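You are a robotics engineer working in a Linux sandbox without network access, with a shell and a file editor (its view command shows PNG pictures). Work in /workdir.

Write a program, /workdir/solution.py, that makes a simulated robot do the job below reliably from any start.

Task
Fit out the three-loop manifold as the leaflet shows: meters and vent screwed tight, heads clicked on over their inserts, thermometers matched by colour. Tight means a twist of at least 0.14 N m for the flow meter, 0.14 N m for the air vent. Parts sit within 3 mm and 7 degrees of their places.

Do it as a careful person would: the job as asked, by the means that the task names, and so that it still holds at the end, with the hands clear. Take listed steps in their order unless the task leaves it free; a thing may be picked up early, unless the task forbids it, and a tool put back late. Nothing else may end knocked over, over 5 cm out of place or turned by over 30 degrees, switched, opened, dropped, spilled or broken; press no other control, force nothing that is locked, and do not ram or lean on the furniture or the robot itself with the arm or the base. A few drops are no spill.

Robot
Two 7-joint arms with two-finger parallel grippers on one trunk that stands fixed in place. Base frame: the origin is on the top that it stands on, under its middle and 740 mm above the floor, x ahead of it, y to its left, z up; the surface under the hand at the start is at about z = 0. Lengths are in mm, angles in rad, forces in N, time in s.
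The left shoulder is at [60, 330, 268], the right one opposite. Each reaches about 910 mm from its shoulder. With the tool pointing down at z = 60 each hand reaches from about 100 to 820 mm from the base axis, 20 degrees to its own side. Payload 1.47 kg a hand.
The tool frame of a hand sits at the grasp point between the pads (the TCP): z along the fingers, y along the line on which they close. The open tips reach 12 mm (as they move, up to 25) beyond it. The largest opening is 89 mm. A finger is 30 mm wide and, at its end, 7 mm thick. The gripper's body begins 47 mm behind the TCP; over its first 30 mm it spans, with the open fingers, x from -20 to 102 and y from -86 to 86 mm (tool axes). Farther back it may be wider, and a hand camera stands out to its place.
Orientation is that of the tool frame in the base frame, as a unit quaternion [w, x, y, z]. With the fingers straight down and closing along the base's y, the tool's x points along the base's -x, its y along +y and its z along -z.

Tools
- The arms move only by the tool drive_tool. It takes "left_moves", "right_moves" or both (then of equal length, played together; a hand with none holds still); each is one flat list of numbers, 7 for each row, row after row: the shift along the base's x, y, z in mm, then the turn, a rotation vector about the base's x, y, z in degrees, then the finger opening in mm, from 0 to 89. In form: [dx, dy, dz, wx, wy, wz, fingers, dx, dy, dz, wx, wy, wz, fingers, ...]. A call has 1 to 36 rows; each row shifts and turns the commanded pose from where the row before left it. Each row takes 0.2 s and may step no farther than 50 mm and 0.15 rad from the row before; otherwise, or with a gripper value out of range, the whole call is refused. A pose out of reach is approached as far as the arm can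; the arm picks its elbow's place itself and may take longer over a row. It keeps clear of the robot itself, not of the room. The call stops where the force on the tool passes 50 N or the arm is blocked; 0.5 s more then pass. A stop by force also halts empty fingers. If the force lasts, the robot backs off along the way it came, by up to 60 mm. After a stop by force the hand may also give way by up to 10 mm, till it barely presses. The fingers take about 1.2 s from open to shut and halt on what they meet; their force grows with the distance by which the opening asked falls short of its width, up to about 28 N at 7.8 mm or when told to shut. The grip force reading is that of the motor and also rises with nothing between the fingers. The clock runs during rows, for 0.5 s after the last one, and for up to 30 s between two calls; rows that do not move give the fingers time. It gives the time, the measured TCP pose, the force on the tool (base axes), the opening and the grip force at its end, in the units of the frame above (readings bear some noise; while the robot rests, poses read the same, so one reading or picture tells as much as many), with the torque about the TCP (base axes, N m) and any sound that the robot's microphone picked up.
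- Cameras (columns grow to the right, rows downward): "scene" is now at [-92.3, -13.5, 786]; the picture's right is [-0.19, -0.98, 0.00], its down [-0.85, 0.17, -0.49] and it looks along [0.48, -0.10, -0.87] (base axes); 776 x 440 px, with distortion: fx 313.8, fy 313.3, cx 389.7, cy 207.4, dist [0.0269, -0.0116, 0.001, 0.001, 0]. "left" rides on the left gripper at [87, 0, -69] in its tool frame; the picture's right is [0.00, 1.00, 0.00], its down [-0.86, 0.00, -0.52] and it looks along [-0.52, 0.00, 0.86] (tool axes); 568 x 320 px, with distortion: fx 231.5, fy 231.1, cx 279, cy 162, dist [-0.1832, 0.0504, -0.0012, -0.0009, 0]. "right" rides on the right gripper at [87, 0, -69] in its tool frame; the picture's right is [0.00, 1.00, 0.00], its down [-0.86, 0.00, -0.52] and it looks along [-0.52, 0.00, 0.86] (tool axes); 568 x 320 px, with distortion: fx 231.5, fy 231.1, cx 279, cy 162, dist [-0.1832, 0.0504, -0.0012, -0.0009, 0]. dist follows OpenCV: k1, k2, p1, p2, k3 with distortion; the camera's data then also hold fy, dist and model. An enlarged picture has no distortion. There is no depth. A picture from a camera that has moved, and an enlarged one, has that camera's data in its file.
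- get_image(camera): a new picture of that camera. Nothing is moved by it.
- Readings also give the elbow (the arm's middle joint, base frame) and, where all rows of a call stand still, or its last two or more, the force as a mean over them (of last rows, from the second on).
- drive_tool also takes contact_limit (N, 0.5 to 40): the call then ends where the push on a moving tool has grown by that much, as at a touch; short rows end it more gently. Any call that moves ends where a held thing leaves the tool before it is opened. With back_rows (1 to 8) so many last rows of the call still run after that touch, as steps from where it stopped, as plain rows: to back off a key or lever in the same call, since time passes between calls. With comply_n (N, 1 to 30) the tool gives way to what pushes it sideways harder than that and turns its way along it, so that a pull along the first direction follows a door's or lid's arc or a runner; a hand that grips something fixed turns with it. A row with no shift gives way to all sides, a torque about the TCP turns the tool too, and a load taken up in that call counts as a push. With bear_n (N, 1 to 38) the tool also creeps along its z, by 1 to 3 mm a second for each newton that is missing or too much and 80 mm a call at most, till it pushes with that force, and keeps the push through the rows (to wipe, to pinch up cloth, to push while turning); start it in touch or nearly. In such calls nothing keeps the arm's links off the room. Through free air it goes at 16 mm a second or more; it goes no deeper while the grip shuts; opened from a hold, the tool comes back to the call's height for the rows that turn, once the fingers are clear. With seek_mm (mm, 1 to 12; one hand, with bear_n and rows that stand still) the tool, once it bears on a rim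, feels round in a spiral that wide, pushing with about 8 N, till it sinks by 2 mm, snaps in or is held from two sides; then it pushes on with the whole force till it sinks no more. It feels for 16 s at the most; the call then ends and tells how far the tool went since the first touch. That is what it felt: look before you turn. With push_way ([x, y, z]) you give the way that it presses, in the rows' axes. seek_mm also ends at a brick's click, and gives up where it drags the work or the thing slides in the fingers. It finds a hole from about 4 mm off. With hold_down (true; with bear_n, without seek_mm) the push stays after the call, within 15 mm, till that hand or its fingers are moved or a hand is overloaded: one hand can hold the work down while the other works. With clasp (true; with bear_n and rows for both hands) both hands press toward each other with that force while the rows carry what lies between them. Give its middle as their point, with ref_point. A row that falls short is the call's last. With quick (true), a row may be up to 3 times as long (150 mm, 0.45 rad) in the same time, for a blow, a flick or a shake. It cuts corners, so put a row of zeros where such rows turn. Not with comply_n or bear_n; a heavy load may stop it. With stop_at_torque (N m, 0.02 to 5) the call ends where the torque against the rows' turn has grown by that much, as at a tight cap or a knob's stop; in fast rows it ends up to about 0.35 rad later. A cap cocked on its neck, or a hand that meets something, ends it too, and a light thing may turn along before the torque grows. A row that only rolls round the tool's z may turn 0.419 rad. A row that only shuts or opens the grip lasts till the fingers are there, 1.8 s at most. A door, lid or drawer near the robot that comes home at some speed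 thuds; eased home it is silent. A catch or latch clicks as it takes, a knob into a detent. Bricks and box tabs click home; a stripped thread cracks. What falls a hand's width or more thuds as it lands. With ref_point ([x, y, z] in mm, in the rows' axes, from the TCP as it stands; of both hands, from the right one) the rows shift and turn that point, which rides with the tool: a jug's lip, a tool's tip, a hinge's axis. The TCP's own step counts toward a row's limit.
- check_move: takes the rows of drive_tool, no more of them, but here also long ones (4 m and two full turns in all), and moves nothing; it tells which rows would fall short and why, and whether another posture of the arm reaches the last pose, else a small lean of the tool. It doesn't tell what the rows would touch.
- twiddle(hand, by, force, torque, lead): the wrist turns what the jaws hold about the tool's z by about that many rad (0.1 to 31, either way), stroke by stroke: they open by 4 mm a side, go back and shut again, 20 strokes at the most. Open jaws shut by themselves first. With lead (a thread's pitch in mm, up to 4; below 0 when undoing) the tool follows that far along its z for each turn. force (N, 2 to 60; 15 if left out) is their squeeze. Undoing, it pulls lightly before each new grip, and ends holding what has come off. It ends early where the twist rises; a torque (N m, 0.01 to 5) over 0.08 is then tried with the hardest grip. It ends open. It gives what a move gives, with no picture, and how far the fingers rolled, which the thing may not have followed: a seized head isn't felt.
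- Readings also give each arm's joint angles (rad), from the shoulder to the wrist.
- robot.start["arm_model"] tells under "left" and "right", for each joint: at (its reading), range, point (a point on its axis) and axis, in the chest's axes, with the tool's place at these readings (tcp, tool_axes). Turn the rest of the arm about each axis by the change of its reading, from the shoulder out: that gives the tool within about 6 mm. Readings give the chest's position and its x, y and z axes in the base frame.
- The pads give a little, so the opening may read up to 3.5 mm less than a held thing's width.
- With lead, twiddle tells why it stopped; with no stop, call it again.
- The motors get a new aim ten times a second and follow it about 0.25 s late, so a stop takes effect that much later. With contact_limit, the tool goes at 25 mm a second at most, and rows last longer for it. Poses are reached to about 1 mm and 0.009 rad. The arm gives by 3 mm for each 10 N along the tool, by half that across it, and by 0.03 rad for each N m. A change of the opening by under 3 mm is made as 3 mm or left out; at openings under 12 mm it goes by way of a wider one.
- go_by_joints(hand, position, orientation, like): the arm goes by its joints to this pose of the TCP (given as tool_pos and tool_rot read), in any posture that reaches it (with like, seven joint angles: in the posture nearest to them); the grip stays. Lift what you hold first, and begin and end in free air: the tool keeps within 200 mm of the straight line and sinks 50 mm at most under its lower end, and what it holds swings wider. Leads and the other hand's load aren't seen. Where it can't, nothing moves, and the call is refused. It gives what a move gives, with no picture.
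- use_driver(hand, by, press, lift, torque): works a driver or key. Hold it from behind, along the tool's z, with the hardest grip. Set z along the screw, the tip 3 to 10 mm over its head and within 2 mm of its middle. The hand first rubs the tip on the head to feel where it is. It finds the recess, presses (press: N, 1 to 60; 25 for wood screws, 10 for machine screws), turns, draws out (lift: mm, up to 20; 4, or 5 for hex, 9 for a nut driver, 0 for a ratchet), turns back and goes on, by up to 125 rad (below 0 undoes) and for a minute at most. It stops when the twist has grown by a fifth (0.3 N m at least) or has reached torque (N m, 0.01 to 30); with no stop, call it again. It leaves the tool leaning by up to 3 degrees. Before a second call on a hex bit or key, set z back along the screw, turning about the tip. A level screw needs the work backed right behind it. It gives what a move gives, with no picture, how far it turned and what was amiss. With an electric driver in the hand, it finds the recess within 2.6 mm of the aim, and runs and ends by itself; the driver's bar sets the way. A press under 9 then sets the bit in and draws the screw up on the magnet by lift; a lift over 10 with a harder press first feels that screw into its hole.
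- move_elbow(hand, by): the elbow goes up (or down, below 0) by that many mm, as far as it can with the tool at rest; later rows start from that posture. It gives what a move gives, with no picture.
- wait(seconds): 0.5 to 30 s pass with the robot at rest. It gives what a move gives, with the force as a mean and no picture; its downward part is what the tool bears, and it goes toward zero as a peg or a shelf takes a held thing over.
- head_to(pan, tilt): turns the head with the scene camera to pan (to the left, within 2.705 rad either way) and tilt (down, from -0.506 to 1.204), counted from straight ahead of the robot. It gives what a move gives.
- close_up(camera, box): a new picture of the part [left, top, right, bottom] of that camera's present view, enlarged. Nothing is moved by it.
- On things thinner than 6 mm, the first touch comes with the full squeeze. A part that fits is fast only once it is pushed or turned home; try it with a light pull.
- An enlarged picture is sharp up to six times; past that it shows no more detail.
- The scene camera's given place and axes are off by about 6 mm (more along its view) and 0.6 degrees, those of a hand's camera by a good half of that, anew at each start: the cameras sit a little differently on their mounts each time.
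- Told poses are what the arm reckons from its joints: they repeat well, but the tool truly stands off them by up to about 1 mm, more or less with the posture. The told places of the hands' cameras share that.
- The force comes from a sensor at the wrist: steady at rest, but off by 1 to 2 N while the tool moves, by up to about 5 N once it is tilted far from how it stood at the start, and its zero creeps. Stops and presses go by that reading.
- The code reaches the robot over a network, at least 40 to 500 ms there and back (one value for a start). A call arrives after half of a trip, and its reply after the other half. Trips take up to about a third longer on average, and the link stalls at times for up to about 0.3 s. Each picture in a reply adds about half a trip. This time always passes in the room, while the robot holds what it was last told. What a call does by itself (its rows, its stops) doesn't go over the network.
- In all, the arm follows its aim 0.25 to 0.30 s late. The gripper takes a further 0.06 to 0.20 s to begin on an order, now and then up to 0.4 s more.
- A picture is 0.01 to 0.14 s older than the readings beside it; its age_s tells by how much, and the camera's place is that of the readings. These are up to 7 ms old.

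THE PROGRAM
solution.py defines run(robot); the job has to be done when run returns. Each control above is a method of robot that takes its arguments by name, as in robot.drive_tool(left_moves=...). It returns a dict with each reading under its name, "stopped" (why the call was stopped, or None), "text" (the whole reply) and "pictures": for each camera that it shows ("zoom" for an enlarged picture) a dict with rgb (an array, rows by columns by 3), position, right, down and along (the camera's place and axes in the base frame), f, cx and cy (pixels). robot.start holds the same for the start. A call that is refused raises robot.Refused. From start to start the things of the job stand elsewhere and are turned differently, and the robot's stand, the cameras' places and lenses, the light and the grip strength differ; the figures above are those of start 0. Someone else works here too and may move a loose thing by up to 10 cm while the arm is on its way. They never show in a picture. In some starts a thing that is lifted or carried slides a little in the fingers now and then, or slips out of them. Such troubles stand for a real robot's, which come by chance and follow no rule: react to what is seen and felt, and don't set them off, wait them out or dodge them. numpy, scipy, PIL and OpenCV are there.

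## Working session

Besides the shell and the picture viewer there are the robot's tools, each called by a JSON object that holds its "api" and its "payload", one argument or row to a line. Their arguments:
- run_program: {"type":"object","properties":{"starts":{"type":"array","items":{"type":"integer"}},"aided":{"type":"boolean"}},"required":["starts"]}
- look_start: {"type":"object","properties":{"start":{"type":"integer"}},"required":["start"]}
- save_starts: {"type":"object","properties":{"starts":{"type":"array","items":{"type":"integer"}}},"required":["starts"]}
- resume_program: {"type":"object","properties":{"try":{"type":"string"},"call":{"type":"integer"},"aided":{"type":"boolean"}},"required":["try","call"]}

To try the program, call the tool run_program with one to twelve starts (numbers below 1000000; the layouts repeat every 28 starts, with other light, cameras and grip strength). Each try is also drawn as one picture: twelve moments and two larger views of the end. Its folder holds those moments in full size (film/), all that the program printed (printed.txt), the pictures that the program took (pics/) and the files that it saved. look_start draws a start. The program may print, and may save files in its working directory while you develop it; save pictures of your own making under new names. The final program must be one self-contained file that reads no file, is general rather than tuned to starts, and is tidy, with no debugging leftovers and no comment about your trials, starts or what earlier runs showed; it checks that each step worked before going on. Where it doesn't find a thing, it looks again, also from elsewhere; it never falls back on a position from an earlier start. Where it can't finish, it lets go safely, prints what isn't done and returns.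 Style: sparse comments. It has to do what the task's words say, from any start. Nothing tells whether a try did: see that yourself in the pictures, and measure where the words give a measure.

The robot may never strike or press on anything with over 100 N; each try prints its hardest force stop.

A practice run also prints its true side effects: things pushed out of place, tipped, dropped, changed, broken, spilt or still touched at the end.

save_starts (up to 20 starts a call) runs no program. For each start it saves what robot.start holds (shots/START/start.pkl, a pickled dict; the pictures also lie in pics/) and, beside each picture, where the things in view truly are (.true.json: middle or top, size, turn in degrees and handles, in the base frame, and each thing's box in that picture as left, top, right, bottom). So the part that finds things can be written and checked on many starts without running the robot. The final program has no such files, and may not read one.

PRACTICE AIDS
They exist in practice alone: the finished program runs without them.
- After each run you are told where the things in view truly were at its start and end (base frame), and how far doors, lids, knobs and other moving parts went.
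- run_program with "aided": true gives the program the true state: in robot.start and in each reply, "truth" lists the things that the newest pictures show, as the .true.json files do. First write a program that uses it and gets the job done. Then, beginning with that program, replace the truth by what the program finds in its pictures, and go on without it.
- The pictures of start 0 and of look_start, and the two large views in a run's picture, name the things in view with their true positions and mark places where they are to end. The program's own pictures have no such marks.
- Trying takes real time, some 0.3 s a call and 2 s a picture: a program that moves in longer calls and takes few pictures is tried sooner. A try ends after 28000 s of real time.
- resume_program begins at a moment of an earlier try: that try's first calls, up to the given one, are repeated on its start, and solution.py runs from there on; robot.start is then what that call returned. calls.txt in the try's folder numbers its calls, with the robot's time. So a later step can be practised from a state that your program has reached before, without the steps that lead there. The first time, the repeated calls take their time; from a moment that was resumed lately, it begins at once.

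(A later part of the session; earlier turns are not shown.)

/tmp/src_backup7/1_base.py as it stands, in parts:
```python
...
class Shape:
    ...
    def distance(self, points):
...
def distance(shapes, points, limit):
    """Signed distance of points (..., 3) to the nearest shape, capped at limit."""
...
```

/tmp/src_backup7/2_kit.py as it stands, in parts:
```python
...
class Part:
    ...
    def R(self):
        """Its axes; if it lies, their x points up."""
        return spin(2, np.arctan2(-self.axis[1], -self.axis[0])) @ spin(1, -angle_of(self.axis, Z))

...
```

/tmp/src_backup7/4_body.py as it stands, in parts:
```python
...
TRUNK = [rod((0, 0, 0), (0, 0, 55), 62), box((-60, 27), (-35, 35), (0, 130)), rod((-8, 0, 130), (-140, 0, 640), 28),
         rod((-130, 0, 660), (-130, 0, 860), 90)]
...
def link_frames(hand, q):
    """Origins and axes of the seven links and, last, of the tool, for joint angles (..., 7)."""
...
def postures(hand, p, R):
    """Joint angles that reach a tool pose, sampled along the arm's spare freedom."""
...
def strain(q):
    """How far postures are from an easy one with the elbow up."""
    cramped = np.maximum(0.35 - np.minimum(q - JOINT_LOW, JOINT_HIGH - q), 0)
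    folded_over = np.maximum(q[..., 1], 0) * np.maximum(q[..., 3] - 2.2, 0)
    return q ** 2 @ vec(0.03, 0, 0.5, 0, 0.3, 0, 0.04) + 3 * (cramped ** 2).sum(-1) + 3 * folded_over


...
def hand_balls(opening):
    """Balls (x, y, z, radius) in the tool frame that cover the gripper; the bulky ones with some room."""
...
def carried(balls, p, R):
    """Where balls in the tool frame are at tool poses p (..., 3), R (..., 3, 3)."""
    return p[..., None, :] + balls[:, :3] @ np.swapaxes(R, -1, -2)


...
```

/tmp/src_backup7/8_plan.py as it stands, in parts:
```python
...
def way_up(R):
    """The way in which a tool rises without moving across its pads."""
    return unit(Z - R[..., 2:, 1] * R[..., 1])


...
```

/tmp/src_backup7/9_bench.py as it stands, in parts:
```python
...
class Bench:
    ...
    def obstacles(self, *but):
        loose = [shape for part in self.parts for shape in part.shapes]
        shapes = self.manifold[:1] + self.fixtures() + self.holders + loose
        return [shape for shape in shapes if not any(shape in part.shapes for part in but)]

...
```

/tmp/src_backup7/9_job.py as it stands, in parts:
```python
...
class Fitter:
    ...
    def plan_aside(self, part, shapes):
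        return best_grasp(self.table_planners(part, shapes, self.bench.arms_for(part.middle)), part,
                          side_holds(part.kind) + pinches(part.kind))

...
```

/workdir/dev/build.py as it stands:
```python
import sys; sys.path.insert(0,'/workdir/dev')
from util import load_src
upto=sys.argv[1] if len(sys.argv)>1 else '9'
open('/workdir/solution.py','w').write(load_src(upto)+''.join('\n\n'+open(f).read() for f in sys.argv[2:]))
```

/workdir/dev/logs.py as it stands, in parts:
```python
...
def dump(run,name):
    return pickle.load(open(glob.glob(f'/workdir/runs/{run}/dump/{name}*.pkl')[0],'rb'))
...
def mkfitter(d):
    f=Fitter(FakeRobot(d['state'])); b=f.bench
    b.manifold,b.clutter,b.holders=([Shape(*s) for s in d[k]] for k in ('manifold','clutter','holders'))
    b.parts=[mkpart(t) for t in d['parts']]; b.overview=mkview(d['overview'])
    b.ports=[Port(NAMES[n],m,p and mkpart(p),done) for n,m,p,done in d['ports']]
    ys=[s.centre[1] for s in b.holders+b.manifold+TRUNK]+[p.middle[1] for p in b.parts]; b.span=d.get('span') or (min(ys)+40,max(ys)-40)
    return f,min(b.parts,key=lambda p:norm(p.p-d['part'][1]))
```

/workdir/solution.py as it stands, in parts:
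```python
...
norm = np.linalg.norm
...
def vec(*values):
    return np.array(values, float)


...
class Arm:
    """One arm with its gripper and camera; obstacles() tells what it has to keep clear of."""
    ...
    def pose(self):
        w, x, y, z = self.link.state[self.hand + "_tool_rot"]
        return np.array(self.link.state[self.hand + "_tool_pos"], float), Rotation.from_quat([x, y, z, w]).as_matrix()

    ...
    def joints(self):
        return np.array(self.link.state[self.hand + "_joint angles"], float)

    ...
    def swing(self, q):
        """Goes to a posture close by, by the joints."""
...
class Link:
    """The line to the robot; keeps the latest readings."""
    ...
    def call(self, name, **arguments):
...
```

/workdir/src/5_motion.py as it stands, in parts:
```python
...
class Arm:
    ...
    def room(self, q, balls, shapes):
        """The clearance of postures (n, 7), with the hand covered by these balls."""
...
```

{"api": "run_program", "payload": {
  "starts": [54,33,34,36,37,40,41,42,43,45,46,48],
  "aided": true
}}

```text
start 54: the program ran to its end; ended at 1785 s after 829 calls; force stops 0; side effects: none; picture: runs/035_start54/film.png
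truly, at the start (base frame, mm): valve insert middle [142.0, 63.0, 15.0], turned 120.0 degrees; valve insert middle [230.0, 69.0, 15.0], turned 92.0 degrees; valve insert middle [342.0, 99.0, 15.0], turned 142.0 degrees; blue thermometer middle [89.0, 182.0, 18.0], turned -113.0 degrees; red thermometer middle [380.0, 224.0, 18.0], turned 126.0 degrees; actuator head middle [341.0, -651.0, 20.0], turned 9.0 degrees; flow meter middle [94.0, -535.0, 14.0], turned 89.0 degrees; actuator head middle [190.0, -660.0, 20.0], turned 167.0 degrees; flow meter middle [241.0, -463.0, 14.0], turned -162.0 degrees; actuator head middle [11.0, -612.0, 20.0], turned 17.0 degrees; flow meter middle [324.0, -596.0, 14.0], turned -75.0 degrees; air vent middle [355.0, -498.0, 16.0], turned -173.0 degrees; manifold leaflet middle [573.0, -164.0, 133.0], turned -97.0 degrees; staple carton middle [520.0, 250.0, 35.0], turned -78.0 degrees; valve holder middle [240.0, 150.0, 12.0], turned -90.0 degrees; meter holder middle [260.0, -545.0, 12.0], turned -90.0 degrees
truly, at the end (base frame, mm): valve insert middle [194.0, -245.0, 80.0], turned 162.0 degrees; blue thermometer middle [194.0, -108.0, 78.0], turned 124.0 degrees; red thermometer middle [286.0, -108.0, 98.0], turned -23.0 degrees; actuator head middle [194.0, -245.0, 91.0], turned 75.0 degrees; flow meter middle [286.0, -180.0, 115.0], turned -8.0 degrees; actuator head middle [194.0, -310.0, 91.0], turned 139.0 degrees; flow meter middle [286.0, -245.0, 115.0], turned 5.0 degrees; actuator head middle [194.0, -180.0, 91.0], turned 118.0 degrees; flow meter middle [286.0, -310.0, 115.0], turned -57.0 degrees; air vent middle [286.0, -373.0, 114.0], turned -51.0 degrees
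flow meter: the right hand was stopped on its way up
actuator head: it slipped out of the fingers
The manifold is fitted out.
sim 1784 real 1613 cpu 103

start 33: the program ran to its end; ended at 1827 s after 873 calls; force stops 0; side effects: none; picture: runs/035_start33/film.png
truly, at the start (base frame, mm): valve insert middle [173.0, 73.0, 15.0], turned 113.0 degrees; valve insert middle [265.0, 62.0, 15.0], turned -110.0 degrees; valve insert middle [324.0, 31.0, 15.0], turned 74.0 degrees; blue thermometer middle [102.0, 31.0, 18.0], turned -9.0 degrees; red thermometer middle [238.0, 231.0, 18.0], turned -20.0 degrees; actuator head middle [297.0, -755.0, 20.0], turned 68.0 degrees; flow meter middle [71.0, -507.0, 14.0], turned 173.0 degrees; actuator head middle [212.0, -730.0, 20.0], turned 142.0 degrees; flow meter middle [197.0, -441.0, 14.0], turned -96.0 degrees; actuator head middle [111.0, -652.0, 20.0], turned -3.0 degrees; flow meter middle [270.0, -628.0, 14.0], turned -86.0 degrees; air vent middle [316.0, -689.0, 16.0], turned 38.0 degrees; manifold leaflet middle [498.0, -109.0, 133.0], turned -81.0 degrees; valve holder middle [240.0, 150.0, 12.0], turned -90.0 degrees
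truly, at the end (base frame, mm): valve insert middle [194.0, -245.0, 80.0], turned -174.0 degrees; valve insert middle [194.0, -180.0, 80.0], turned 162.0 degrees; blue thermometer middle [194.0, -108.0, 78.0], turned -19.0 degrees; red thermometer middle [286.0, -108.0, 98.0], turned -149.0 degrees; actuator head middle [194.0, -310.0, 91.0], turned -15.0 degrees; flow meter middle [286.0, -180.0, 115.0], turned 29.0 degrees; actuator head middle [194.0, -245.0, 91.0], turned 105.0 degrees; flow meter middle [286.0, -310.0, 115.0], turned -32.0 degrees; actuator head middle [194.0, -180.0, 91.0], turned 0.0 degrees; flow meter middle [286.0, -245.0, 115.0], turned -111.0 degrees; air vent middle [286.0, -373.0, 114.0], turned -44.0 degrees
The manifold is fitted out.
sim 1827 real 1603 cpu 98

start 34: the program ran to its end; ended at 1845 s after 861 calls; force stops 0; side effects: none; picture: runs/035_start34/film.png
truly, at the start (base frame, mm): valve insert middle [122.0, 150.0, 15.0], turned -89.0 degrees; valve insert middle [208.0, 8.0, 15.0], turned 83.0 degrees; valve insert middle [345.0, 109.0, 15.0], turned -84.0 degrees; blue thermometer middle [190.0, 180.0, 22.0], turned -90.0 degrees; red thermometer middle [270.0, 180.0, 22.0], turned -90.0 degrees; actuator head middle [367.0, -657.0, 20.0], turned 88.0 degrees; flow meter middle [116.0, -476.0, 14.0], turned 0.0 degrees; actuator head middle [274.0, -668.0, 27.0], turned -72.0 degrees; flow meter middle [241.0, -489.0, 14.0], turned -98.0 degrees; actuator head middle [65.0, -640.0, 20.0], turned -149.0 degrees; flow meter middle [285.0, -483.0, 14.0], turned -178.0 degrees; air vent middle [358.0, -502.0, 16.0], turned 95.0 degrees; manifold leaflet middle [530.0, -205.0, 133.0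], turned -109.0 degrees; staple carton middle [520.0, 250.0, 35.0], turned -78.0 degrees; valve holder middle [240.0, 150.0, 12.0], turned -90.0 degrees
truly, at the end (base frame, mm): valve insert middle [194.0, -180.0, 80.0], turned 29.0 degrees; blue thermometer middle [194.0, -108.0, 78.0], turned -28.0 degrees; red thermometer middle [286.0, -108.0, 98.0], turned 53.0 degrees; actuator head middle [194.0, -310.0, 91.0], turned 75.0 degrees; flow meter middle [286.0, -180.0, 115.0], turned 29.0 degrees; actuator head middle [194.0, -180.0, 91.0], turned -20.0 degrees; flow meter middle [286.0, -245.0, 115.0], turned -33.0 degrees; actuator head middle [194.0, -245.0, 91.0], turned 92.0 degrees; flow meter middle [286.0, -310.0, 115.0], turned 3.0 degrees; air vent middle [286.0, -373.0, 114.0], turned -33.0 degrees
The manifold is fitted out.
sim 1845 real 1692 cpu 107

start 36: the program ran to its end; ended at 2621 s after 1330 calls; force stops 1, the hardest at 50 N; side effects: none; picture: runs/035_start36/film.png
truly, at the start (base frame, mm): valve insert middle [172.0, 203.0, 15.0], turned -62.0 degrees; valve insert middle [285.0, 104.0, 11.0], turned 180.0 degrees; valve insert middle [367.0, 116.0, 15.0], turned -145.0 degrees; blue thermometer middle [240.0, 230.0, 22.0], turned -90.0 degrees; red thermometer middle [446.0, 247.0, 18.0], turned 169.0 degrees; actuator head middle [391.0, -572.0, 20.0], turned -62.0 degrees; flow meter middle [167.0, -568.0, 14.0], turned 67.0 degrees; actuator head middle [319.0, -643.0, 20.0], turned -2.0 degrees; flow meter middle [152.0, -391.0, 13.0], turned -94.0 degrees; actuator head middle [122.0, -645.0, 20.0], turned -168.0 degrees; flow meter middle [213.0, -411.0, 13.0], turned -162.0 degrees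; air vent middle [360.0, -404.0, 16.0], turned -81.0 degrees; manifold leaflet middle [626.0, -84.0, 133.0], turned -94.0 degrees
truly, at the end (base frame, mm): valve insert middle [244.0, -130.0, 80.0], turned -101.0 degrees; valve insert middle [244.0, -195.0, 80.0], turned 161.0 degrees; valve insert middle [244.0, -260.0, 80.0], turned 142.0 degrees; blue thermometer middle [244.0, -58.0, 78.0], turned -129.0 degrees; red thermometer middle [336.0, -58.0, 98.0], turned -40.0 degrees; actuator head middle [244.0, -260.0, 91.0], turned -79.0 degrees; flow meter middle [336.0, -260.0, 115.0], turned -176.0 degrees; actuator head middle [244.0, -130.0, 91.0], turned 75.0 degrees; flow meter middle [336.0, -195.0, 115.0], turned -14.0 degrees; actuator head middle [244.0, -195.0, 91.0], turned 76.0 degrees; flow meter middle [336.0, -130.0, 115.0], turned -40.0 degrees; air vent middle [336.0, -323.0, 114.0], turned -24.0 degrees
flow meter: it slipped out of the fingers
flow meter: the right arm cannot come down at [ 168. -381.   38.]
flow meter: the right arm cannot come down at [ 167. -382.   38.]
flow meter: the right arm cannot come down at [ 168. -381.   38.]
flow meter: the right arm cannot come down at [ 167. -381.   38.]
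flow meter: the right arm cannot come down at [ 167. -382.   38.]
The manifold is fitted out.
sim 2621 real 2310 cpu 257

start 37: the program ran to its end; ended at 2164 s after 995 calls; force stops 0; side effects: none; picture: runs/035_start37/film.png
truly, at the start (base frame, mm): valve insert middle [155.0, 151.0, 15.0], turned -95.0 degrees; valve insert middle [359.0, 48.0, 12.0], turned -34.0 degrees; valve insert middle [488.0, 92.0, 15.0], turned 69.0 degrees; blue thermometer middle [247.0, 198.0, 20.0], turned 88.0 degrees; red thermometer middle [425.0, 265.0, 18.0], turned -138.0 degrees; actuator head middle [382.0, -563.0, 27.0], turned -122.0 degrees; flow meter middle [207.0, -420.0, 14.0], turned 146.0 degrees; actuator head middle [284.0, -630.0, 20.0], turned 154.0 degrees; flow meter middle [292.0, -438.0, 13.0], turned -93.0 degrees; actuator head middle [161.0, -572.0, 20.0], turned 62.0 degrees; flow meter middle [338.0, -495.0, 45.0], turned -90.0 degrees; air vent middle [285.0, -273.0, 30.0], turned 143.0 degrees; manifold leaflet middle [600.0, -202.0, 133.0], turned -93.0 degrees; valve holder middle [359.0, 136.0, 12.0], turned -96.0 degrees
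truly, at the end (base frame, mm): valve insert middle [244.0, -260.0, 80.0], turned -93.0 degrees; valve insert middle [244.0, -195.0, 80.0], turned -33.0 degrees; blue thermometer middle [244.0, -58.0, 78.0], turned 177.0 degrees; red thermometer middle [336.0, -58.0, 98.0], turned 118.0 degrees; actuator head middle [244.0, -260.0, 91.0], turned -25.0 degrees; flow meter middle [336.0, -130.0, 115.0], turned 29.0 degrees; actuator head middle [244.0, -195.0, 91.0], turned -74.0 degrees; flow meter middle [336.0, -195.0, 115.0], turned 13.0 degrees; actuator head middle [244.0, -130.0, 91.0], turned 135.0 degrees; flow meter middle [336.0, -260.0, 115.0], turned -51.0 degrees; air vent middle [336.0, -323.0, 114.0], turned -31.0 degrees
air vent: the left hand was stopped on its way up
The manifold is fitted out.
sim 2163 real 1857 cpu 132

start 40: the program ran to its end; ended at 2030 s after 906 calls; force stops 0; side effects: none; picture: runs/035_start40/film.png
truly, at the start (base frame, mm): valve insert middle [177.0, 466.0, 15.0], turned 45.0 degrees; valve insert middle [305.0, 462.0, 27.0], turned -90.0 degrees; valve insert middle [382.0, 400.0, 15.0], turned -15.0 degrees; blue thermometer middle [167.0, 563.0, 18.0], turned 138.0 degrees; red thermometer middle [351.0, 581.0, 18.0], turned -7.0 degrees; actuator head middle [396.0, -268.0, 27.0], turned -51.0 degrees; flow meter middle [184.0, -140.0, 14.0], turned -87.0 degrees; actuator head middle [277.0, -268.0, 20.0], turned -158.0 degrees; flow meter middle [291.0, -114.0, 13.0], turned -3.0 degrees; actuator head middle [134.0, -228.0, 20.0], turned 71.0 degrees; flow meter middle [332.0, -167.0, 45.0], turned -88.0 degrees; air vent middle [377.0, -124.0, 16.0], turned -92.0 degrees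; manifold leaflet middle [605.0, 99.0, 133.0], turned -88.0 degrees; meter holder middle [304.0, -168.0, 12.0], turned -88.0 degrees
truly, at the end (base frame, mm): valve insert middle [244.0, 170.0, 80.0], turned -114.0 degrees; valve insert middle [244.0, 40.0, 80.0], turned 71.0 degrees; valve insert middle [244.0, 105.0, 80.0], turned -139.0 degrees; blue thermometer middle [244.0, 242.0, 78.0], turned 147.0 degrees; red thermometer middle [336.0, 242.0, 98.0], turned 86.0 degrees; actuator head middle [244.0, 40.0, 91.0], turned -116.0 degrees; flow meter middle [336.0, 40.0, 115.0], turned -1.0 degrees; actuator head middle [244.0, 170.0, 91.0], turned 64.0 degrees; flow meter middle [336.0, 105.0, 115.0], turned -113.0 degrees; actuator head middle [244.0, 105.0, 91.0], turned 180.0 degrees; flow meter middle [336.0, 170.0, 115.0], turned -11.0 degrees; air vent middle [336.0, -23.0, 114.0], turned 157.0 degrees
actuator head: it is no longer where it was
The manifold is fitted out.
OFF [('air vent', [-1.3, -1.5, -0.5], 0)]
sim 2029 real 1764 cpu 119

start 41: the program ran to its end; ended at 1778 s after 834 calls; force stops 0; side effects: none; picture: runs/035_start41/film.png
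truly, at the start (base frame, mm): valve insert middle [176.0, 25.0, 15.0], turned -32.0 degrees; valve insert middle [254.0, 125.0, 27.0], turned -89.0 degrees; valve insert middle [354.0, 109.0, 15.0], turned -109.0 degrees; blue thermometer middle [98.0, 157.0, 18.0], turned -114.0 degrees; red thermometer middle [213.0, 251.0, 20.0], turned 6.0 degrees; actuator head middle [335.0, -684.0, 20.0], turned -10.0 degrees; flow meter middle [100.0, -581.0, 14.0], turned 71.0 degrees; actuator head middle [246.0, -713.0, 20.0], turned 162.0 degrees; flow meter middle [153.0, -631.0, 13.0], turned 1.0 degrees; actuator head middle [119.0, -704.0, 20.0], turned 108.0 degrees; flow meter middle [261.0, -462.0, 14.0], turned -140.0 degrees; air vent middle [256.0, -608.0, 16.0], turned -152.0 degrees; manifold leaflet middle [593.0, -174.0, 133.0], turned -87.0 degrees; meter holder middle [261.0, -535.0, 12.0], turned -88.0 degrees; staple carton middle [520.0, 250.0, 35.0], turned -78.0 degrees; valve holder middle [253.0, 161.0, 12.0], turned -89.0 degrees
truly, at the end (base frame, mm): valve insert middle [194.0, -245.0, 80.0], turned 97.0 degrees; blue thermometer middle [194.0, -108.0, 78.0], turned -80.0 degrees; red thermometer middle [286.0, -108.0, 98.0], turned 15.0 degrees; actuator head middle [194.0, -180.0, 91.0], turned 117.0 degrees; flow meter middle [286.0, -180.0, 115.0], turned 0.0 degrees; actuator head middle [194.0, -245.0, 91.0], turned 78.0 degrees; flow meter middle [286.0, -245.0, 115.0], turned -75.0 degrees; actuator head middle [194.0, -310.0, 91.0], turned 79.0 degrees; flow meter middle [286.0, -310.0, 115.0], turned -13.0 degrees; air vent middle [286.0, -373.0, 114.0], turned 56.0 degrees
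actuator head: it slipped out of the fingers
The manifold is fitted out.
sim 1778 real 1618 cpu 128

start 42: the program ran to its end; ended at 2525 s after 1071 calls; force stops 1, the hardest at 50 N; side effects: none; picture: runs/035_start42/film.png
truly, at the start (base frame, mm): valve insert middle [211.0, 68.0, 15.0], turned 79.0 degrees; valve insert middle [269.0, 74.0, 15.0], turned -157.0 degrees; valve insert middle [361.0, 89.0, 15.0], turned 176.0 degrees; blue thermometer middle [262.0, 231.0, 22.0], turned -91.0 degrees; red thermometer middle [427.0, 195.0, 20.0], turned -87.0 degrees; actuator head middle [331.0, -601.0, 20.0], turned -104.0 degrees; flow meter middle [144.0, -535.0, 14.0], turned 137.0 degrees; actuator head middle [223.0, -727.0, 20.0], turned -128.0 degrees; flow meter middle [266.0, -439.0, 45.0], turned -100.0 degrees; actuator head middle [104.0, -636.0, 20.0], turned 48.0 degrees; flow meter middle [310.0, -494.0, 14.0], turned -108.0 degrees; air vent middle [354.0, -406.0, 16.0], turned -124.0 degrees; manifold leaflet middle [564.0, -73.0, 133.0], turned -90.0 degrees; valve holder middle [311.0, 200.0, 12.0], turned -91.0 degrees
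truly, at the end (base frame, mm): valve insert middle [244.0, -260.0, 80.0], turned -3.0 degrees; blue thermometer middle [244.0, -58.0, 78.0], turned -177.0 degrees; red thermometer middle [336.0, -58.0, 98.0], turned 118.0 degrees; actuator head middle [244.0, -260.0, 91.0], turned -14.0 degrees; flow meter middle [336.0, -130.0, 115.0], turned -99.0 degrees; actuator head middle [244.0, -130.0, 91.0], turned 76.0 degrees; flow meter middle [336.0, -260.0, 115.0], turned -113.0 degrees; actuator head middle [244.0, -195.0, 91.0], turned 118.0 degrees; flow meter middle [336.0, -195.0, 115.0], turned -35.0 degrees; air vent middle [336.0, -323.0, 114.0], turned -32.0 degrees
valve insert: it is no longer where it was
valve insert: it is no longer where it was
The manifold is fitted out.
sim 2524 real 2063 cpu 136

start 43: the program ran to its end; ended at 2230 s after 1103 calls; force stops 0; side effects: none; picture: runs/035_start43/film.png
truly, at the start (base frame, mm): valve insert middle [126.0, 456.0, 15.0], turned -29.0 degrees; valve insert middle [190.0, 391.0, 15.0], turned 68.0 degrees; valve insert middle [297.0, 474.0, 15.0], turned -65.0 degrees; blue thermometer middle [69.0, 533.0, 18.0], turned -65.0 degrees; red thermometer middle [240.0, 605.0, 21.0], turned 107.0 degrees; actuator head middle [383.0, -389.0, 20.0], turned 81.0 degrees; flow meter middle [143.0, -211.0, 14.0], turned 103.0 degrees; actuator head middle [292.0, -247.0, 20.0], turned -160.0 degrees; flow meter middle [227.0, -141.0, 45.0], turned -87.0 degrees; actuator head middle [265.0, -323.0, 20.0], turned -145.0 degrees; flow meter middle [245.0, -102.0, 14.0], turned -96.0 degrees; air vent middle [350.0, -134.0, 44.0], turned -87.0 degrees; manifold leaflet middle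 [601.0, 212.0, 133.0], turned -77.0 degrees; meter holder middle [259.0, -139.0, 12.0], turned -87.0 degrees; valve holder middle [288.0, 545.0, 12.0], turned -84.0 degrees
truly, at the end (base frame, mm): valve insert middle [244.0, 170.0, 80.0], turned -117.0 degrees; valve insert middle [244.0, 105.0, 80.0], turned 29.0 degrees; valve insert middle [244.0, 40.0, 80.0], turned 27.0 degrees; blue thermometer middle [244.0, 242.0, 78.0], turned -156.0 degrees; red thermometer middle [336.0, 242.0, 98.0], turned -12.0 degrees; actuator head middle [244.0, 105.0, 91.0], turned 180.0 degrees; flow meter middle [336.0, 105.0, 115.0], turned 176.0 degrees; actuator head middle [244.0, 40.0, 91.0], turned -112.0 degrees; flow meter middle [336.0, 170.0, 115.0], turned -178.0 degrees; actuator head middle [244.0, 170.0, 91.0], turned 64.0 degrees; flow meter middle [336.0, 40.0, 115.0], turned -99.0 degrees; air vent middle [336.0, -23.0, 114.0], turned -155.0 degrees
flow meter: it slipped out of the fingers
flow meter: the fingers shut to 0 mm, not on the part as planned
actuator head: the left hand was stopped on its way up
The manifold is fitted out.
sim 2229 real 1963 cpu 165

start 45: the program ran to its end; ended at 2051 s after 900 calls; force stops 0; side effects: none; picture: runs/035_start45/film.png
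truly, at the start (base frame, mm): valve insert middle [174.0, 466.0, 15.0], turned 141.0 degrees; valve insert middle [287.0, 363.0, 15.0], turned 41.0 degrees; valve insert middle [409.0, 446.0, 15.0], turned 50.0 degrees; blue thermometer middle [228.0, 549.0, 20.0], turned -176.0 degrees; red thermometer middle [424.0, 542.0, 18.0], turned 57.0 degrees; actuator head middle [385.0, -338.0, 20.0], turned 155.0 degrees; flow meter middle [206.0, -143.0, 14.0], turned 80.0 degrees; actuator head middle [307.0, -423.0, 20.0], turned 94.0 degrees; flow meter middle [268.0, -190.0, 45.0], turned -79.0 degrees; actuator head middle [240.0, -316.0, 20.0], turned -69.0 degrees; flow meter middle [327.0, -179.0, 45.0], turned -79.0 degrees; air vent middle [359.0, -125.0, 28.0], turned 24.0 degrees; manifold leaflet middle [541.0, 17.0, 133.0], turned -89.0 degrees; valve holder middle [290.0, 450.0, 12.0], turned -90.0 degrees; meter holder middle [299.0, -184.0, 12.0], turned -79.0 degrees
truly, at the end (base frame, mm): valve insert middle [244.0, 55.0, 80.0], turned 102.0 degrees; valve insert middle [244.0, -10.0, 80.0], turned 174.0 degrees; valve insert middle [244.0, 120.0, 80.0], turned -153.0 degrees; blue thermometer middle [244.0, 192.0, 78.0], turned -87.0 degrees; red thermometer middle [336.0, 192.0, 98.0], turned -135.0 degrees; actuator head middle [244.0, 55.0, 91.0], turned -135.0 degrees; flow meter middle [336.0, -10.0, 115.0], turned -28.0 degrees; actuator head middle [244.0, -10.0, 91.0], turned -1.0 degrees; flow meter middle [336.0, 55.0, 115.0], turned -156.0 degrees; actuator head middle [244.0, 119.0, 92.0], turned 72.0 degrees; flow meter middle [336.0, 120.0, 115.0], turned 115.0 degrees; air vent middle [336.0, -73.0, 114.0], turned -163.0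 degrees
air vent: it slipped out of the fingers
The manifold is fitted out.
sim 2050 real 1785 cpu 122

start 46: the program ran to its end; ended at 1675 s after 805 calls; force stops 0; side effects: none; picture: runs/035_start46/film.png
truly, at the start (base frame, mm): valve insert middle [195.0, 123.0, 15.0], turned 93.0 degrees; valve insert middle [272.0, 101.0, 15.0], turned 150.0 degrees; valve insert middle [360.0, 80.0, 15.0], turned -35.0 degrees; blue thermometer middle [279.0, 332.0, 18.0], turned 61.0 degrees; red thermometer middle [409.0, 208.0, 20.0], turned 93.0 degrees; actuator head middle [335.0, -652.0, 20.0], turned -169.0 degrees; flow meter middle [123.0, -513.0, 13.0], turned -171.0 degrees; actuator head middle [394.0, -584.0, 20.0], turned -179.0 degrees; flow meter middle [243.0, -388.0, 17.0], turned -59.0 degrees; actuator head middle [177.0, -553.0, 20.0], turned -128.0 degrees; flow meter middle [328.0, -407.0, 13.0], turned -16.0 degrees; air vent middle [373.0, -397.0, 17.0], turned -160.0 degrees; manifold leaflet middle [580.0, -103.0, 133.0], turned -88.0 degrees; valve holder middle [290.0, 200.0, 12.0], turned -90.0 degrees; meter holder middle [283.0, -489.0, 12.0], turned -93.0 degrees
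truly, at the end (base frame, mm): valve insert middle [244.0, -130.0, 80.0], turned 144.0 degrees; valve insert middle [244.0, -195.0, 80.0], turned 20.0 degrees; blue thermometer middle [244.0, -58.0, 78.0], turned -10.0 degrees; red thermometer middle [336.0, -58.0, 98.0], turned -34.0 degrees; actuator head middle [244.0, -130.0, 91.0], turned 120.0 degrees; flow meter middle [336.0, -130.0, 115.0], turned 110.0 degrees; actuator head middle [244.0, -195.0, 91.0], turned 75.0 degrees; flow meter middle [336.0, -260.0, 115.0], turned -30.0 degrees; actuator head middle [244.0, -260.0, 91.0], turned -75.0 degrees; flow meter middle [336.0, -195.0, 115.0], turned 49.0 degrees; air vent middle [336.0, -323.0, 114.0], turned 0.0 degrees
The manifold is fitted out.
sim 1674 real 1464 cpu 81

start 48: the program ran to its end; ended at 1936 s after 898 calls; force stops 0; side effects: none; picture: runs/035_start48/film.png
truly, at the start (base frame, mm): valve insert middle [128.0, 41.0, 15.0], turned 14.0 degrees; valve insert middle [208.0, -2.0, 15.0], turned 29.0 degrees; valve insert middle [294.0, -6.0, 15.0], turned -43.0 degrees; blue thermometer middle [247.0, 149.0, 22.0], turned -89.0 degrees; red thermometer middle [327.0, 151.0, 22.0], turned -89.0 degrees; actuator head middle [356.0, -633.0, 20.0], turned 9.0 degrees; flow meter middle [100.0, -497.0, 14.0], turned -45.0 degrees; actuator head middle [272.0, -662.0, 20.0], turned 146.0 degrees; flow meter middle [257.0, -487.0, 13.0], turned -18.0 degrees; actuator head middle [47.0, -612.0, 20.0], turned 83.0 degrees; flow meter middle [316.0, -476.0, 14.0], turned -46.0 degrees; air vent middle [351.0, -545.0, 44.0], turned -90.0 degrees; manifold leaflet middle [497.0, -228.0, 133.0], turned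 -95.0 degrees; valve holder middle [297.0, 120.0, 12.0], turned -89.0 degrees; staple carton middle [520.0, 250.0, 35.0], turned -78.0 degrees; meter holder middle [260.0, -545.0, 12.0], turned -90.0 degrees
truly, at the end (base frame, mm): valve insert middle [194.0, -245.0, 80.0], turned -71.0 degrees; blue thermometer middle [194.0, -108.0, 78.0], turned -135.0 degrees; red thermometer middle [286.0, -107.0, 98.0], turned -8.0 degrees; actuator head middle [194.0, -310.0, 91.0], turned -60.0 degrees; flow meter middle [286.0, -180.0, 115.0], turned -26.0 degrees; actuator head middle [194.0, -180.0, 91.0], turned 118.0 degrees; flow meter middle [286.0, -310.0, 115.0], turned -63.0 degrees; actuator head middle [194.0, -245.0, 91.0], turned 11.0 degrees; flow meter middle [286.0, -245.0, 115.0], turned -150.0 degrees; air vent middle [286.0, -373.0, 114.0], turned -69.0 degrees
valve insert: it slipped out of the fingers
valve insert: it slipped out of the fingers
valve insert: the right hand was stopped on its way up
The manifold is fitted out.
sim 1935 real 1717 cpu 139
```

```bash
cd /workdir && cp -r src /tmp/src_backup7; grep -h "TAKE\|UNBLOCK\|SLIDE\|check \|!! fetch" runs/035_start36/log.txt | head -30 | cut -c1-210 | sed 's/err \[[^]]*\] //'; echo; grep -h MANIFOLD runs/03[45]_*/log.txt | awk '{print $4,$8,$9,$11}' | tr '\n' ';'; echo; grep -h "MANIFOLD\|END" runs/035_start40/log.txt | cut -c1-220
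```

```text
 118.5 #88 TAKE flow meter [166.0, -568.0, 14.0] tilt 90 sc 0.68 n2 rest1 Ttilt 90 arm right cost 2.2 w 28 firm True open 42.0 at [166.8, -568.3, 31.2] tilt 62 set [353.2, -128.8, 120.7] 
 154.2 #105 !! fetch it slipped out of the fingers
 163.5 #112 TAKE flow meter [151.0, -391.0, 13.0] tilt 100 sc 0.64 n2 rest1 Ttilt 100 arm right cost 5.4 w 28 firm True open 33.0 at [167.8, -381.3, 38.0] tilt 37 set [122.2, -553.4, 36.4]
 170.2 #116   check right hand would fall short: row 1, 2, 3 (row 1: the arm would meet the robot's body; short by 22.0 mm and 0.0 rad; another posture of the arm reaches the last pose)
 170.2 #116 !! fetch the right arm cannot come down at [ 168. -381.   38.]
 182.2 #126 UNBLOCK 
 182.2 #126 TAKE flow meter [150.0, -391.0, 13.0] tilt 100 sc 0.70 n2 rest1 Ttilt 100 arm right cost 7.8 w 28 firm True open 33.0 at [167.0, -381.7, 37.9] tilt 38 set [122.2, -553.4, 36.4]
 194.3 #131   check right hand would fall short: row 1, 2, 3 (row 1: the arm would meet the robot's body; short by 23.0 mm and 0.0 rad; another posture of the arm reaches the last pose)
 194.3 #131 !! fetch the right arm cannot come down at [ 167. -382.   38.]
 208.3 #141 UNBLOCK 
 208.3 #141 TAKE flow meter [151.0, -391.0, 13.0] tilt 100 sc 0.68 n2 rest1 Ttilt 100 arm right cost 13.8 w 28 firm True open 33.0 at [167.6, -381.2, 37.9] tilt 38 set [209.3, -619.1, 36.4
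 221.0 #146   check right hand would fall short: row 1, 2, 3 (row 1: the arm would meet the robot's body; short by 23.0 mm and 0.0 rad; another posture of the arm reaches the last pose)
 221.0 #146 !! fetch the right arm cannot come down at [ 168. -381.   38.]
 232.9 #155 UNBLOCK 
 232.9 #155 SLIDE flow meter [212.0, -410.0, 13.0] tilt 99 sc 0.63 n2 rest1 Ttilt 100 arm right cost 3.8 at [222.9, -412.0, 55.5] tilt 26 set [258.9, -400.0, 55.5]
 266.6 #173 TAKE flow meter [223.0, -405.0, 14.0] tilt 90 sc 0.71 n2 rest1 Ttilt 90 arm right cost 2.9 w 64 firm False open 73.0 at [224.9, -406.9, 32.6] tilt 30 set [118.5, 92.0, 30.9] ti
 340.1 #209 TAKE flow meter [133.0, 106.0, 14.0] tilt 90 sc 0.68 n2 rest1 Ttilt 90 arm left cost 3.0 w 28 firm True open 42.0 at [129.8, 109.6, 34.3] tilt 45 set [355.6, -134.1, 115.1] tilt 
 520.3 #261 UNBLOCK 
 520.3 #261 SLIDE flow meter [150.0, -390.0, 13.0] tilt 100 sc 0.69 n2 rest1 Ttilt 100 arm right cost 5.8 at [167.4, -391.5, 57.3] tilt 42 set [163.4, -363.5, 57.3]
 554.1 #278 UNBLOCK 
 554.1 #278 SLIDE flow meter [151.0, -391.0, 13.0] tilt 100 sc 0.67 n2 rest1 Ttilt 100 arm right cost 6.8 at [159.6, -397.9, 55.8] tilt 48 set [153.5, -380.0, 55.8]
 586.9 #293 UNBLOCK 
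 586.9 #293 SLIDE flow meter [150.0, -391.0, 13.0] tilt 100 sc 0.61 n2 rest1 Ttilt 100 arm right cost 9.5 at [164.1, -392.4, 56.8] tilt 42 set [160.1, -364.4, 56.8]
 620.2 #308 UNBLOCK 
 620.2 #308 SLIDE flow meter [150.0, -391.0, 13.0] tilt 100 sc 0.69 n2 rest1 Ttilt 100 arm right cost 10.7 at [162.6, -397.3, 56.5] tilt 48 set [156.6, -380.3, 56.5]
 654.8 #324 UNBLOCK 
 654.8 #324 SLIDE flow meter [151.0, -391.0, 13.0] tilt 100 sc 0.68 n2 rest1 Ttilt 100 arm right cost 21.7 at [164.1, -392.7, 56.7] tilt 42 set [160.1, -364.7, 56.7]
 688.9 #339 UNBLOCK 
 688.9 #339 SLIDE flow meter [150.0, -391.0, 13.0] tilt 100 sc 0.68 n2 rest1 Ttilt 100 arm right cost 22.7 at [162.5, -397.4, 56.4] tilt 48 set [156.4, -380.4, 56.4]
 723.2 #355 UNBLOCK 

8 [290.0, -194.6, 0.1;8 [289.9, 105.1, 0.1;8 [290.7, 105.9, 0.2;8 [239.8, -245.4, -0.1;8 [290.0, -194.9, -0.1;8 [240.5, -244.3, 0.1;7 [240.1, -245.1, 0.0;8 [290.3, 104.9, -0.2;8 [290.5, 105.8, -0.1;8 [240.7, -245.4, 0.3;8 [240.1, -244.7, 0.1;8 [289.9, -194.8, 0.0;8 [240.4, -244.6, 0.3;8 [239.9, -244.7, -0.0;8 [289.7, -193.6, -0.2;8 [290.4, -195.3, 0.1;8 [290.7, 106.0, 0.3;8 [239.9, -244.6, 0.0;8 [289.3, -193.9, -0.0;8 [290.4, 105.4, -0.2;8 [289.7, 54.7, -0.3;8 [289.8, -194.3, -0.2;8 [240.4, -245.0, 0.4;8 [240.0, -244.7, 0.2;
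 113.9 #77 MANIFOLD 8 [288.0, 100.0, 0.0] [290.7, 106.0, 0.0] 0.3 {'left': [1.13, -3.19, -0.99, -0.17, -0.03, -0.1], 'right': [-1.54, -0.91, -0.69, -0.05, -0.06, 0.23]}
2029.2 #906 END flow meter [([-0.3, -1.2, -0.5], 0)]
2029.2 #906 END flow meter [([-0.7, -1.2, -0.5], 0)]
2029.2 #906 END flow meter [([-1.0, -1.2, -0.5], 0)]
2029.2 #906 END air vent [([-1.3, -1.5, -0.5], 0)]
2029.2 #906 END valve insert [([-0.3, -0.7, -0.5], 0)]
2029.2 #906 END valve insert [([-0.7, -0.7, -0.5], 0)]
2029.2 #906 END valve insert [([-1.0, -0.7, -0.5], 0)]
2029.2 #906 END actuator head [([-0.3, -0.7, 0.0], 0)]
2029.2 #906 END actuator head [([-0.7, -0.7, 0.0], 0)]
2029.2 #906 END actuator head [([-1.0, -0.7, 0.0], 0)]
2029.2 #906 END red thermometer [([0.0, -1.2, 0.2], 0)]
2029.2 #906 END blue thermometer [([0.0, -0.7, 0.2], 0)]
```

```bash
cd /workdir && grep -h "TAKE valve\|LAST valve\|!! fetch\|SEARCH" runs/035_start42/log.txt | cut -c1-190
```

```text
1054.4 #342 TAKE valve insert [211.0, 69.0, 15.0] tilt 0 sc 0.59 n2 rest1 err [0.0, 0.5, -0.0] Ttilt 0 arm right cost 0.5 w 23.2 firm True open 37.2 at [211.0, 68.5, 34.9] tilt 0 set [243.4,
1090.3 #357 LAST valve insert [210.0, 68.0, 15.0] tilt 0 sc 0.61 n0 rest1 err [-1.2, 0.3, -0.0] Ttilt 0 shift [-1.2, -0.2, -0.0] last_357_25
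1204.4 #420 TAKE valve insert [269.0, 75.0, 15.0] tilt 0 sc 0.56 n2 rest1 err [0.1, 0.6, 0.0] Ttilt 0 arm right cost 0.7 w 23.2 firm True open 37.2 at [269.1, 74.6, 34.9] tilt 0 set [243.3, 
1237.2 #434 LAST valve insert [268.0, 74.0, 15.0] tilt 0 sc 0.62 n0 rest1 err [-1.2, 0.5, -0.0] Ttilt 0 shift [-1.3, -0.2, -0.0] last_434_29
1356.3 #499 TAKE valve insert [361.0, 89.0, 14.0] tilt 157 sc 0.56 n2 rest1 err [0.3, 0.1, -0.7] Ttilt 157 arm left cost 9.5 w 23.2 firm True open 37.2 at [357.9, 92.6, 31.5] tilt 7 set [125
1370.9 #505 LAST valve insert [361.0, 90.0, 14.0] tilt 157 sc 0.68 n0 rest1 err [-0.5, 1.2, -0.7] Ttilt 157 shift [-0.8, 1.2, -0.0] last_505_35
1417.4 #526 SEARCH valve insert
1435.4 #542 SEARCH valve insert
1447.5 #551 SEARCH valve insert
1457.7 #560 TAKE valve insert [124.0, 89.0, 15.0] tilt 0 sc 0.39 n2 rest1 err [-1.8, 0.1, -0.1] Ttilt 180 arm right cost 0.7 w 23.2 firm True open 37.2 at [126.1, 92.9, 34.3] tilt 15 set [24
1488.6 #574 LAST valve insert [125.0, 91.0, 15.0] tilt 0 sc 0.25 n0 rest1 err [-0.7, 2.2, -0.1] Ttilt 180 shift [1.1, 2.1, -0.0] last_574_45
1488.6 #574 !! fetch it is no longer where it was
1529.6 #595 SEARCH valve insert
1542.4 #605 SEARCH valve insert
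1551.6 #614 TAKE valve insert [124.0, 90.0, 15.0] tilt 0 sc 0.40 n2 rest1 err [-2.1, 1.1, -0.1] Ttilt 180 arm right cost 0.9 w 23.2 firm True open 37.2 at [120.7, 92.6, 34.3] tilt 15 set [24
1585.2 #628 LAST valve insert [123.0, 90.0, 15.0] tilt 0 sc 0.20 n0 rest1 err [-3.4, 1.2, -0.1] Ttilt 180 shift [-1.3, 0.1, -0.0] last_628_52
1585.2 #628 !! fetch it is no longer where it was
1630.6 #656 SEARCH valve insert
1641.8 #665 SEARCH valve insert
1650.8 #674 TAKE valve insert [126.0, 90.0, 14.0] tilt 157 sc 0.39 n2 rest1 err [0.0, 1.4, -0.7] Ttilt 180 arm right cost 3.1 w 23.2 firm True open 32.2 at [139.9, 92.6, 31.8] tilt 52 set [1
1694.2 #688 LAST valve insert [126.0, 90.0, 14.0] tilt 157 sc 0.37 n0 rest1 err [-0.3, 1.0, -0.7] Ttilt 180 shift [-0.3, -0.4, -0.0] last_688_61
1765.2 #718 TAKE valve insert [115.0, 116.0, 12.0] tilt 68 sc 0.56 n2 rest1 err [0.2, 1.2, -0.2] Ttilt 67 arm right cost 1.6 w 23.2 firm True open 37.2 at [129.8, 115.8, 32.3] tilt 6 set [23
1801.0 #732 LAST valve insert [113.0, 115.0, 12.0] tilt 68 sc 0.58 n0 rest1 err [-1.7, 0.4, -0.2] Ttilt 67 shift [-1.9, -0.8, -0.0] last_732_64
```

```bash
cd /workdir && f=runs/035_start36/log.txt; n=$(grep -n "520.3 #261 SLIDE" $f | cut -d: -f1); sed -n "$((n+1)),$((n+9))p" $f | cut -c1-250; echo; awk '$1>723 && $1<1300' $f | grep "TAKE\|SLIDE\|!! fetch\|FETCH" | cut -c1-200 | sed 's/err \[[^]]*\] //' | grep -v FETCH; grep "FETCH flow" $f | tail -1;  n=$(grep -n "163.5 #112 TAKE" $f | cut -d: -f1); sed -n "$((n+1)),$((n+4))p" $f | cut -c1-200
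```

```text
 532.9 #262     drive r [0.0, 0.0, 0.0, 0.0, 0.0, 0.0]  -> [224.6, -392.2, 187.1] gap 0.0 F [0.0, -0.4, 0.1] 
 532.9 #262 HOVER right [167.0, -391.0, 57.0] tilt 42
 535.9 #265     TRAVEL  r [166.0, -396.0, 114.0] dev 0.00 dt 3.0
 538.3 #267     drive r [1.4, 3.7, -44.6, -0.0, 0.1, -0.2] {'contact_limit': 4} -> [167.0, -392.4, 69.0] gap 0.0 F [-0.2, -0.3, 0.2] 
 541.3 #268     drive r [0.5, 1.4, -17.7, 0.0, 0.0, 0.0] {'contact_limit': 3} -> [168.0, -391.9, 57.1] gap 0.0 F [-0.1, -0.1, 0.4] ['stopped in row 12 (right hand): the force on the tool changed by as much as was asked; the commanded pose now ']
 543.8 #269     drive r [-4.0, 28.0, -1.0, 0.0, 0.0, 0.0] {'contact_limit': 10} -> [164.0, -368.1, 56.3] gap 0.0 F [-0.4, -0.4, -0.1] 
 547.1 #270     drive r [-1.6, -4.7, 57.6, 0.0, 0.0, 0.0] {'contact_limit': 15} -> [162.8, -373.3, 114.0] gap 0.0 F [-0.3, -0.4, -0.2] 
 547.1 #270 FETCH flow meter 1
 549.0 #272     TRAVEL  r [214.0, -406.0, 196.0] dev 0.18 dt 1.9

 723.2 #355 TAKE flow meter [150.0, -391.0, 13.0] tilt 100 sc 0.68 n2 rest1 Ttilt 100 arm right cost 23.6 w 28 firm True open 37.0 at [167.1, -381.4, 38.0] tilt 38 set [122.2, -5
 740.3 #360 !! fetch the right arm cannot come down at [ 167. -381.   38.]
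 748.0 #367 TAKE flow meter [150.0, -391.0, 13.0] tilt 99 sc 0.64 n2 rest1 Ttilt 100 arm right cost 37.1 w 28 firm True open 37.0 at [167.4, -381.6, 37.9] tilt 38 set [122.2, -55
 764.9 #371 !! fetch the right arm cannot come down at [ 167. -382.   38.]
 771.4 #378 SLIDE flow meter [151.0, -391.0, 13.0] tilt 100 sc 0.65 n2 rest1 Ttilt 100 arm right cost 41.4 at [167.5, -392.2, 57.4] tilt 42 set [163.5, -364.2, 57.4]
 809.7 #395 SLIDE flow meter [150.0, -391.0, 13.0] tilt 100 sc 0.70 n2 rest1 Ttilt 100 arm right cost 42.9 at [157.0, -398.8, 55.4] tilt 51 set [153.0, -370.8, 55.4]
 845.2 #411 TAKE flow meter [148.0, -383.0, 13.0] tilt 100 sc 0.69 n2 rest1 Ttilt 101 arm right cost 4.6 w 28 firm True open 33.0 at [168.5, -381.9, 35.7] tilt 25 set [148.9, 96
 911.2 #448 TAKE flow meter [130.0, 96.0, 14.0] tilt 90 sc 0.73 n2 rest1 Ttilt 90 arm right cost 3.0 w 28 firm True open 42.0 at [131.2, 96.3, 34.1] tilt 28 set [353.1, -203.9, 11
1277.2 #640 TAKE flow meter [434.0, -400.0, 13.0] tilt 99 sc 0.69 n2 rest1 Ttilt 101 arm right cost 0.9 w 28 firm True open 42.0 at [444.5, -409.2, 34.5] tilt 6 set [117.6, 121.6
1319.5 #660 FETCH flow meter 1
 168.3 #113     drive r [0.0, 0.0, 0.0, 0.0, 0.0, 0.0]  -> [219.6, -416.2, 188.5] gap 32.3 F [0.0, 0.0, 0.1] 
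 168.3 #113 HOVER right [168.0, -381.0, 38.0] tilt 37
 170.2 #115     TRAVEL  r [165.0, -361.0, 116.0] dev 0.13 dt 1.9
 170.2 #116   check right hand would fall short: row 1, 2, 3 (row 1: the arm would meet the robot's body; short by 22.0 mm and 0.0 rad; another posture of the arm reaches the last pose)
```

```bash
cd /workdir && grep -h "cannot come down" runs/03[2-5]_*/log.txt | grep "!! hover" | cut -c1-100 | sort | uniq | wc -l; grep -h "  check " runs/03[245]_*/log.txt | sed 's/.*(row [0-9]*: //; s/short by [^;)]*//' | cut -c1-110 | sort | uniq -c | sort -rn | head -6; python3 - <<'E'
exec(open('dev/logs.py').read())
np.set_printoptions(precision=2,suppress=True,linewidth=200)
d=dump('035_start36','plan_112'); f,part=mkfitter(d); b=f.bench
g=f.plan_aside(part,b.obstacles(part)); arm=g.arm; st=g.stand
print(g.cost,st.p,st.q, 'toolz',st.R[:,2],'toolx',st.R[:,0])
for rise in (st.rise,0):
    p=st.p+rise*way_up(st.R); q=postures('right',p,st.R); c=strain(q); room=arm.room(q,hand_balls(33),[])
    k=np.argsort(q[:,6]); print('rise',rise,len(q))
    for i in k[::max(len(k)//7,1)]: print(q[i],round(c[i],2),round(room[i],1))
    hb=hand_balls(33); print('hand-trunk',(distance(TRUNK,carried(hb,p,st.R),50)-hb[:,3]).min())
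print(link_frames('right',st.q)[4][0],link_frames('right',st.q)[6][0],link_frames('right',st.q)[3][0])
E
```

```text
9
     18 the arm would meet the other arm; ; no clear posture reaches the last pose from here; it does with the tool tu
      9 the arm would meet the other arm; ; another posture of the arm reaches the last pose)
      8 the arm would meet the robot's body; ; another posture of the arm reaches the last pose)
      1 the arm would meet the robot's body; ; no clear posture reaches the last pose from here; it does with the tool
5.370339948634436 [ 167.79 -381.33   38.04] [-0.07 -0.26  0.11  3.   -0.29  1.02  0.2 ] toolz [-0.53 -0.29 -0.79] toolx [ 0.83 -0.02 -0.55]
rise 81.01909828723754 64
[ 2.05  1.86 -1.77  2.83  0.78  2.01 -1.11] 6.09 -63.5
[-0.93 -1.34  1.24  2.89  0.59  1.68 -0.75] 1.06 -43.6
[-0.72 -0.96  1.    2.93  0.34  1.48 -0.42] 0.71 9.3
[-0.35 -0.69  0.56  2.94  0.05  1.41 -0.09] 0.34 9.3
[ 0.26 -0.6  -0.1   2.93 -0.25  1.44  0.24] 0.19 9.3
[ 0.86 -0.76 -0.74  2.91 -0.51  1.59  0.57] 0.52 9.3
[ 1.22 -1.13 -1.1   2.86 -0.72  1.86  0.89] 0.91 9.3
[ 1.44 -1.59 -1.24  2.8  -0.82  2.2   1.22] 1.47 9.3
hand-trunk 5.0
rise 0 88
[ 2.09  1.84 -1.41  2.88  1.13  1.92 -1.04] 5.63 -55.4
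[ 2.05  1.25 -1.52  2.93  0.91  1.43 -0.78] 4.47 -45.3
[ 2.07  0.9  -1.64  2.97  0.67  1.19 -0.57] 4.02 4.4
[-0.98 -0.61  1.28  3.    0.36  1.03 -0.31] 1.16 4.4
[-0.32 -0.28  0.4   3.01 -0.2   1.    0.13] 0.38 4.4
[ 1.02 -0.49 -1.13  2.96 -0.73  1.23  0.57] 1.05 4.4
[-1.88  1.01  1.68  2.91 -1.03  1.64  0.86] 4.3 4.4
[ 1.32 -1.58 -1.56  2.86 -1.19  2.13  1.08] 2.17 4.4
hand-trunk 5.0
[ 239.59 -322.24  278.95] [ 247.74 -337.71  156.97] [  35.25 -322.36  564.54]
```

```bash
cd /workdir && cp solution.py /tmp/sol_035.py && sed -n '112,118p' runs/035_start36/calls.txt | cut -c1-120; cat > /tmp/probe.py <<'E'
def run(robot):
    link = Link(robot); a = Arm(link, 'right', lambda: []); o = Arm(link, 'left', lambda: []); a.other, o.other = o, a
    p0, R = a.pose; goal = vec(167.8, -381.3, 38.0); print(p0, a.joints.round(2), a.gap)
    def chk(tag, pts):
        rows = []; here = a.pose[0]
        for p in pts:
            n = int(norm(p - here) / 10) + 1; rows += [*((p - here) / n).tolist(), 0, 0, 0, a.opening] * n; here = p
        t = link.call('check_move', right_moves=rows)['text']
        print(tag, len(rows) // 7, 'ok' if 'every row' in t else t[28:190].replace('the arm would meet', ''))
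    chk('line', [goal])
    for d in (X, -Y, -Z, Z, -X, Y): chk(f'step {d}', [p0 + 20 * d])
    for back in (10, 20, 35):
        chk(f'axis {back}', [vec(*(goal - back * R[:, 2])[:2], p0[2]), goal - back * R[:, 2], goal])
    q = postures('right', p0, R); q = q[(q[:, 1] < 0) & (strain(q) < 1.0)]; q = q[np.argsort(q[:, 6])]
    for k in np.linspace(0, len(q) - 1, 5).astype(int):
        ok = a.swing(q[k]); chk(f'swivel {ok} {a.joints.round(2)}', [goal])
E
python3 dev/build.py 9 /tmp/probe.py
```

```text
112 163.6 s close_up
113 168.3 s drive_tool
114 168.4 s check_move
115 170.2 s drive_tool
116 170.2 s check_move
117 170.3 s check_move
118 173.9 s drive_tool
```

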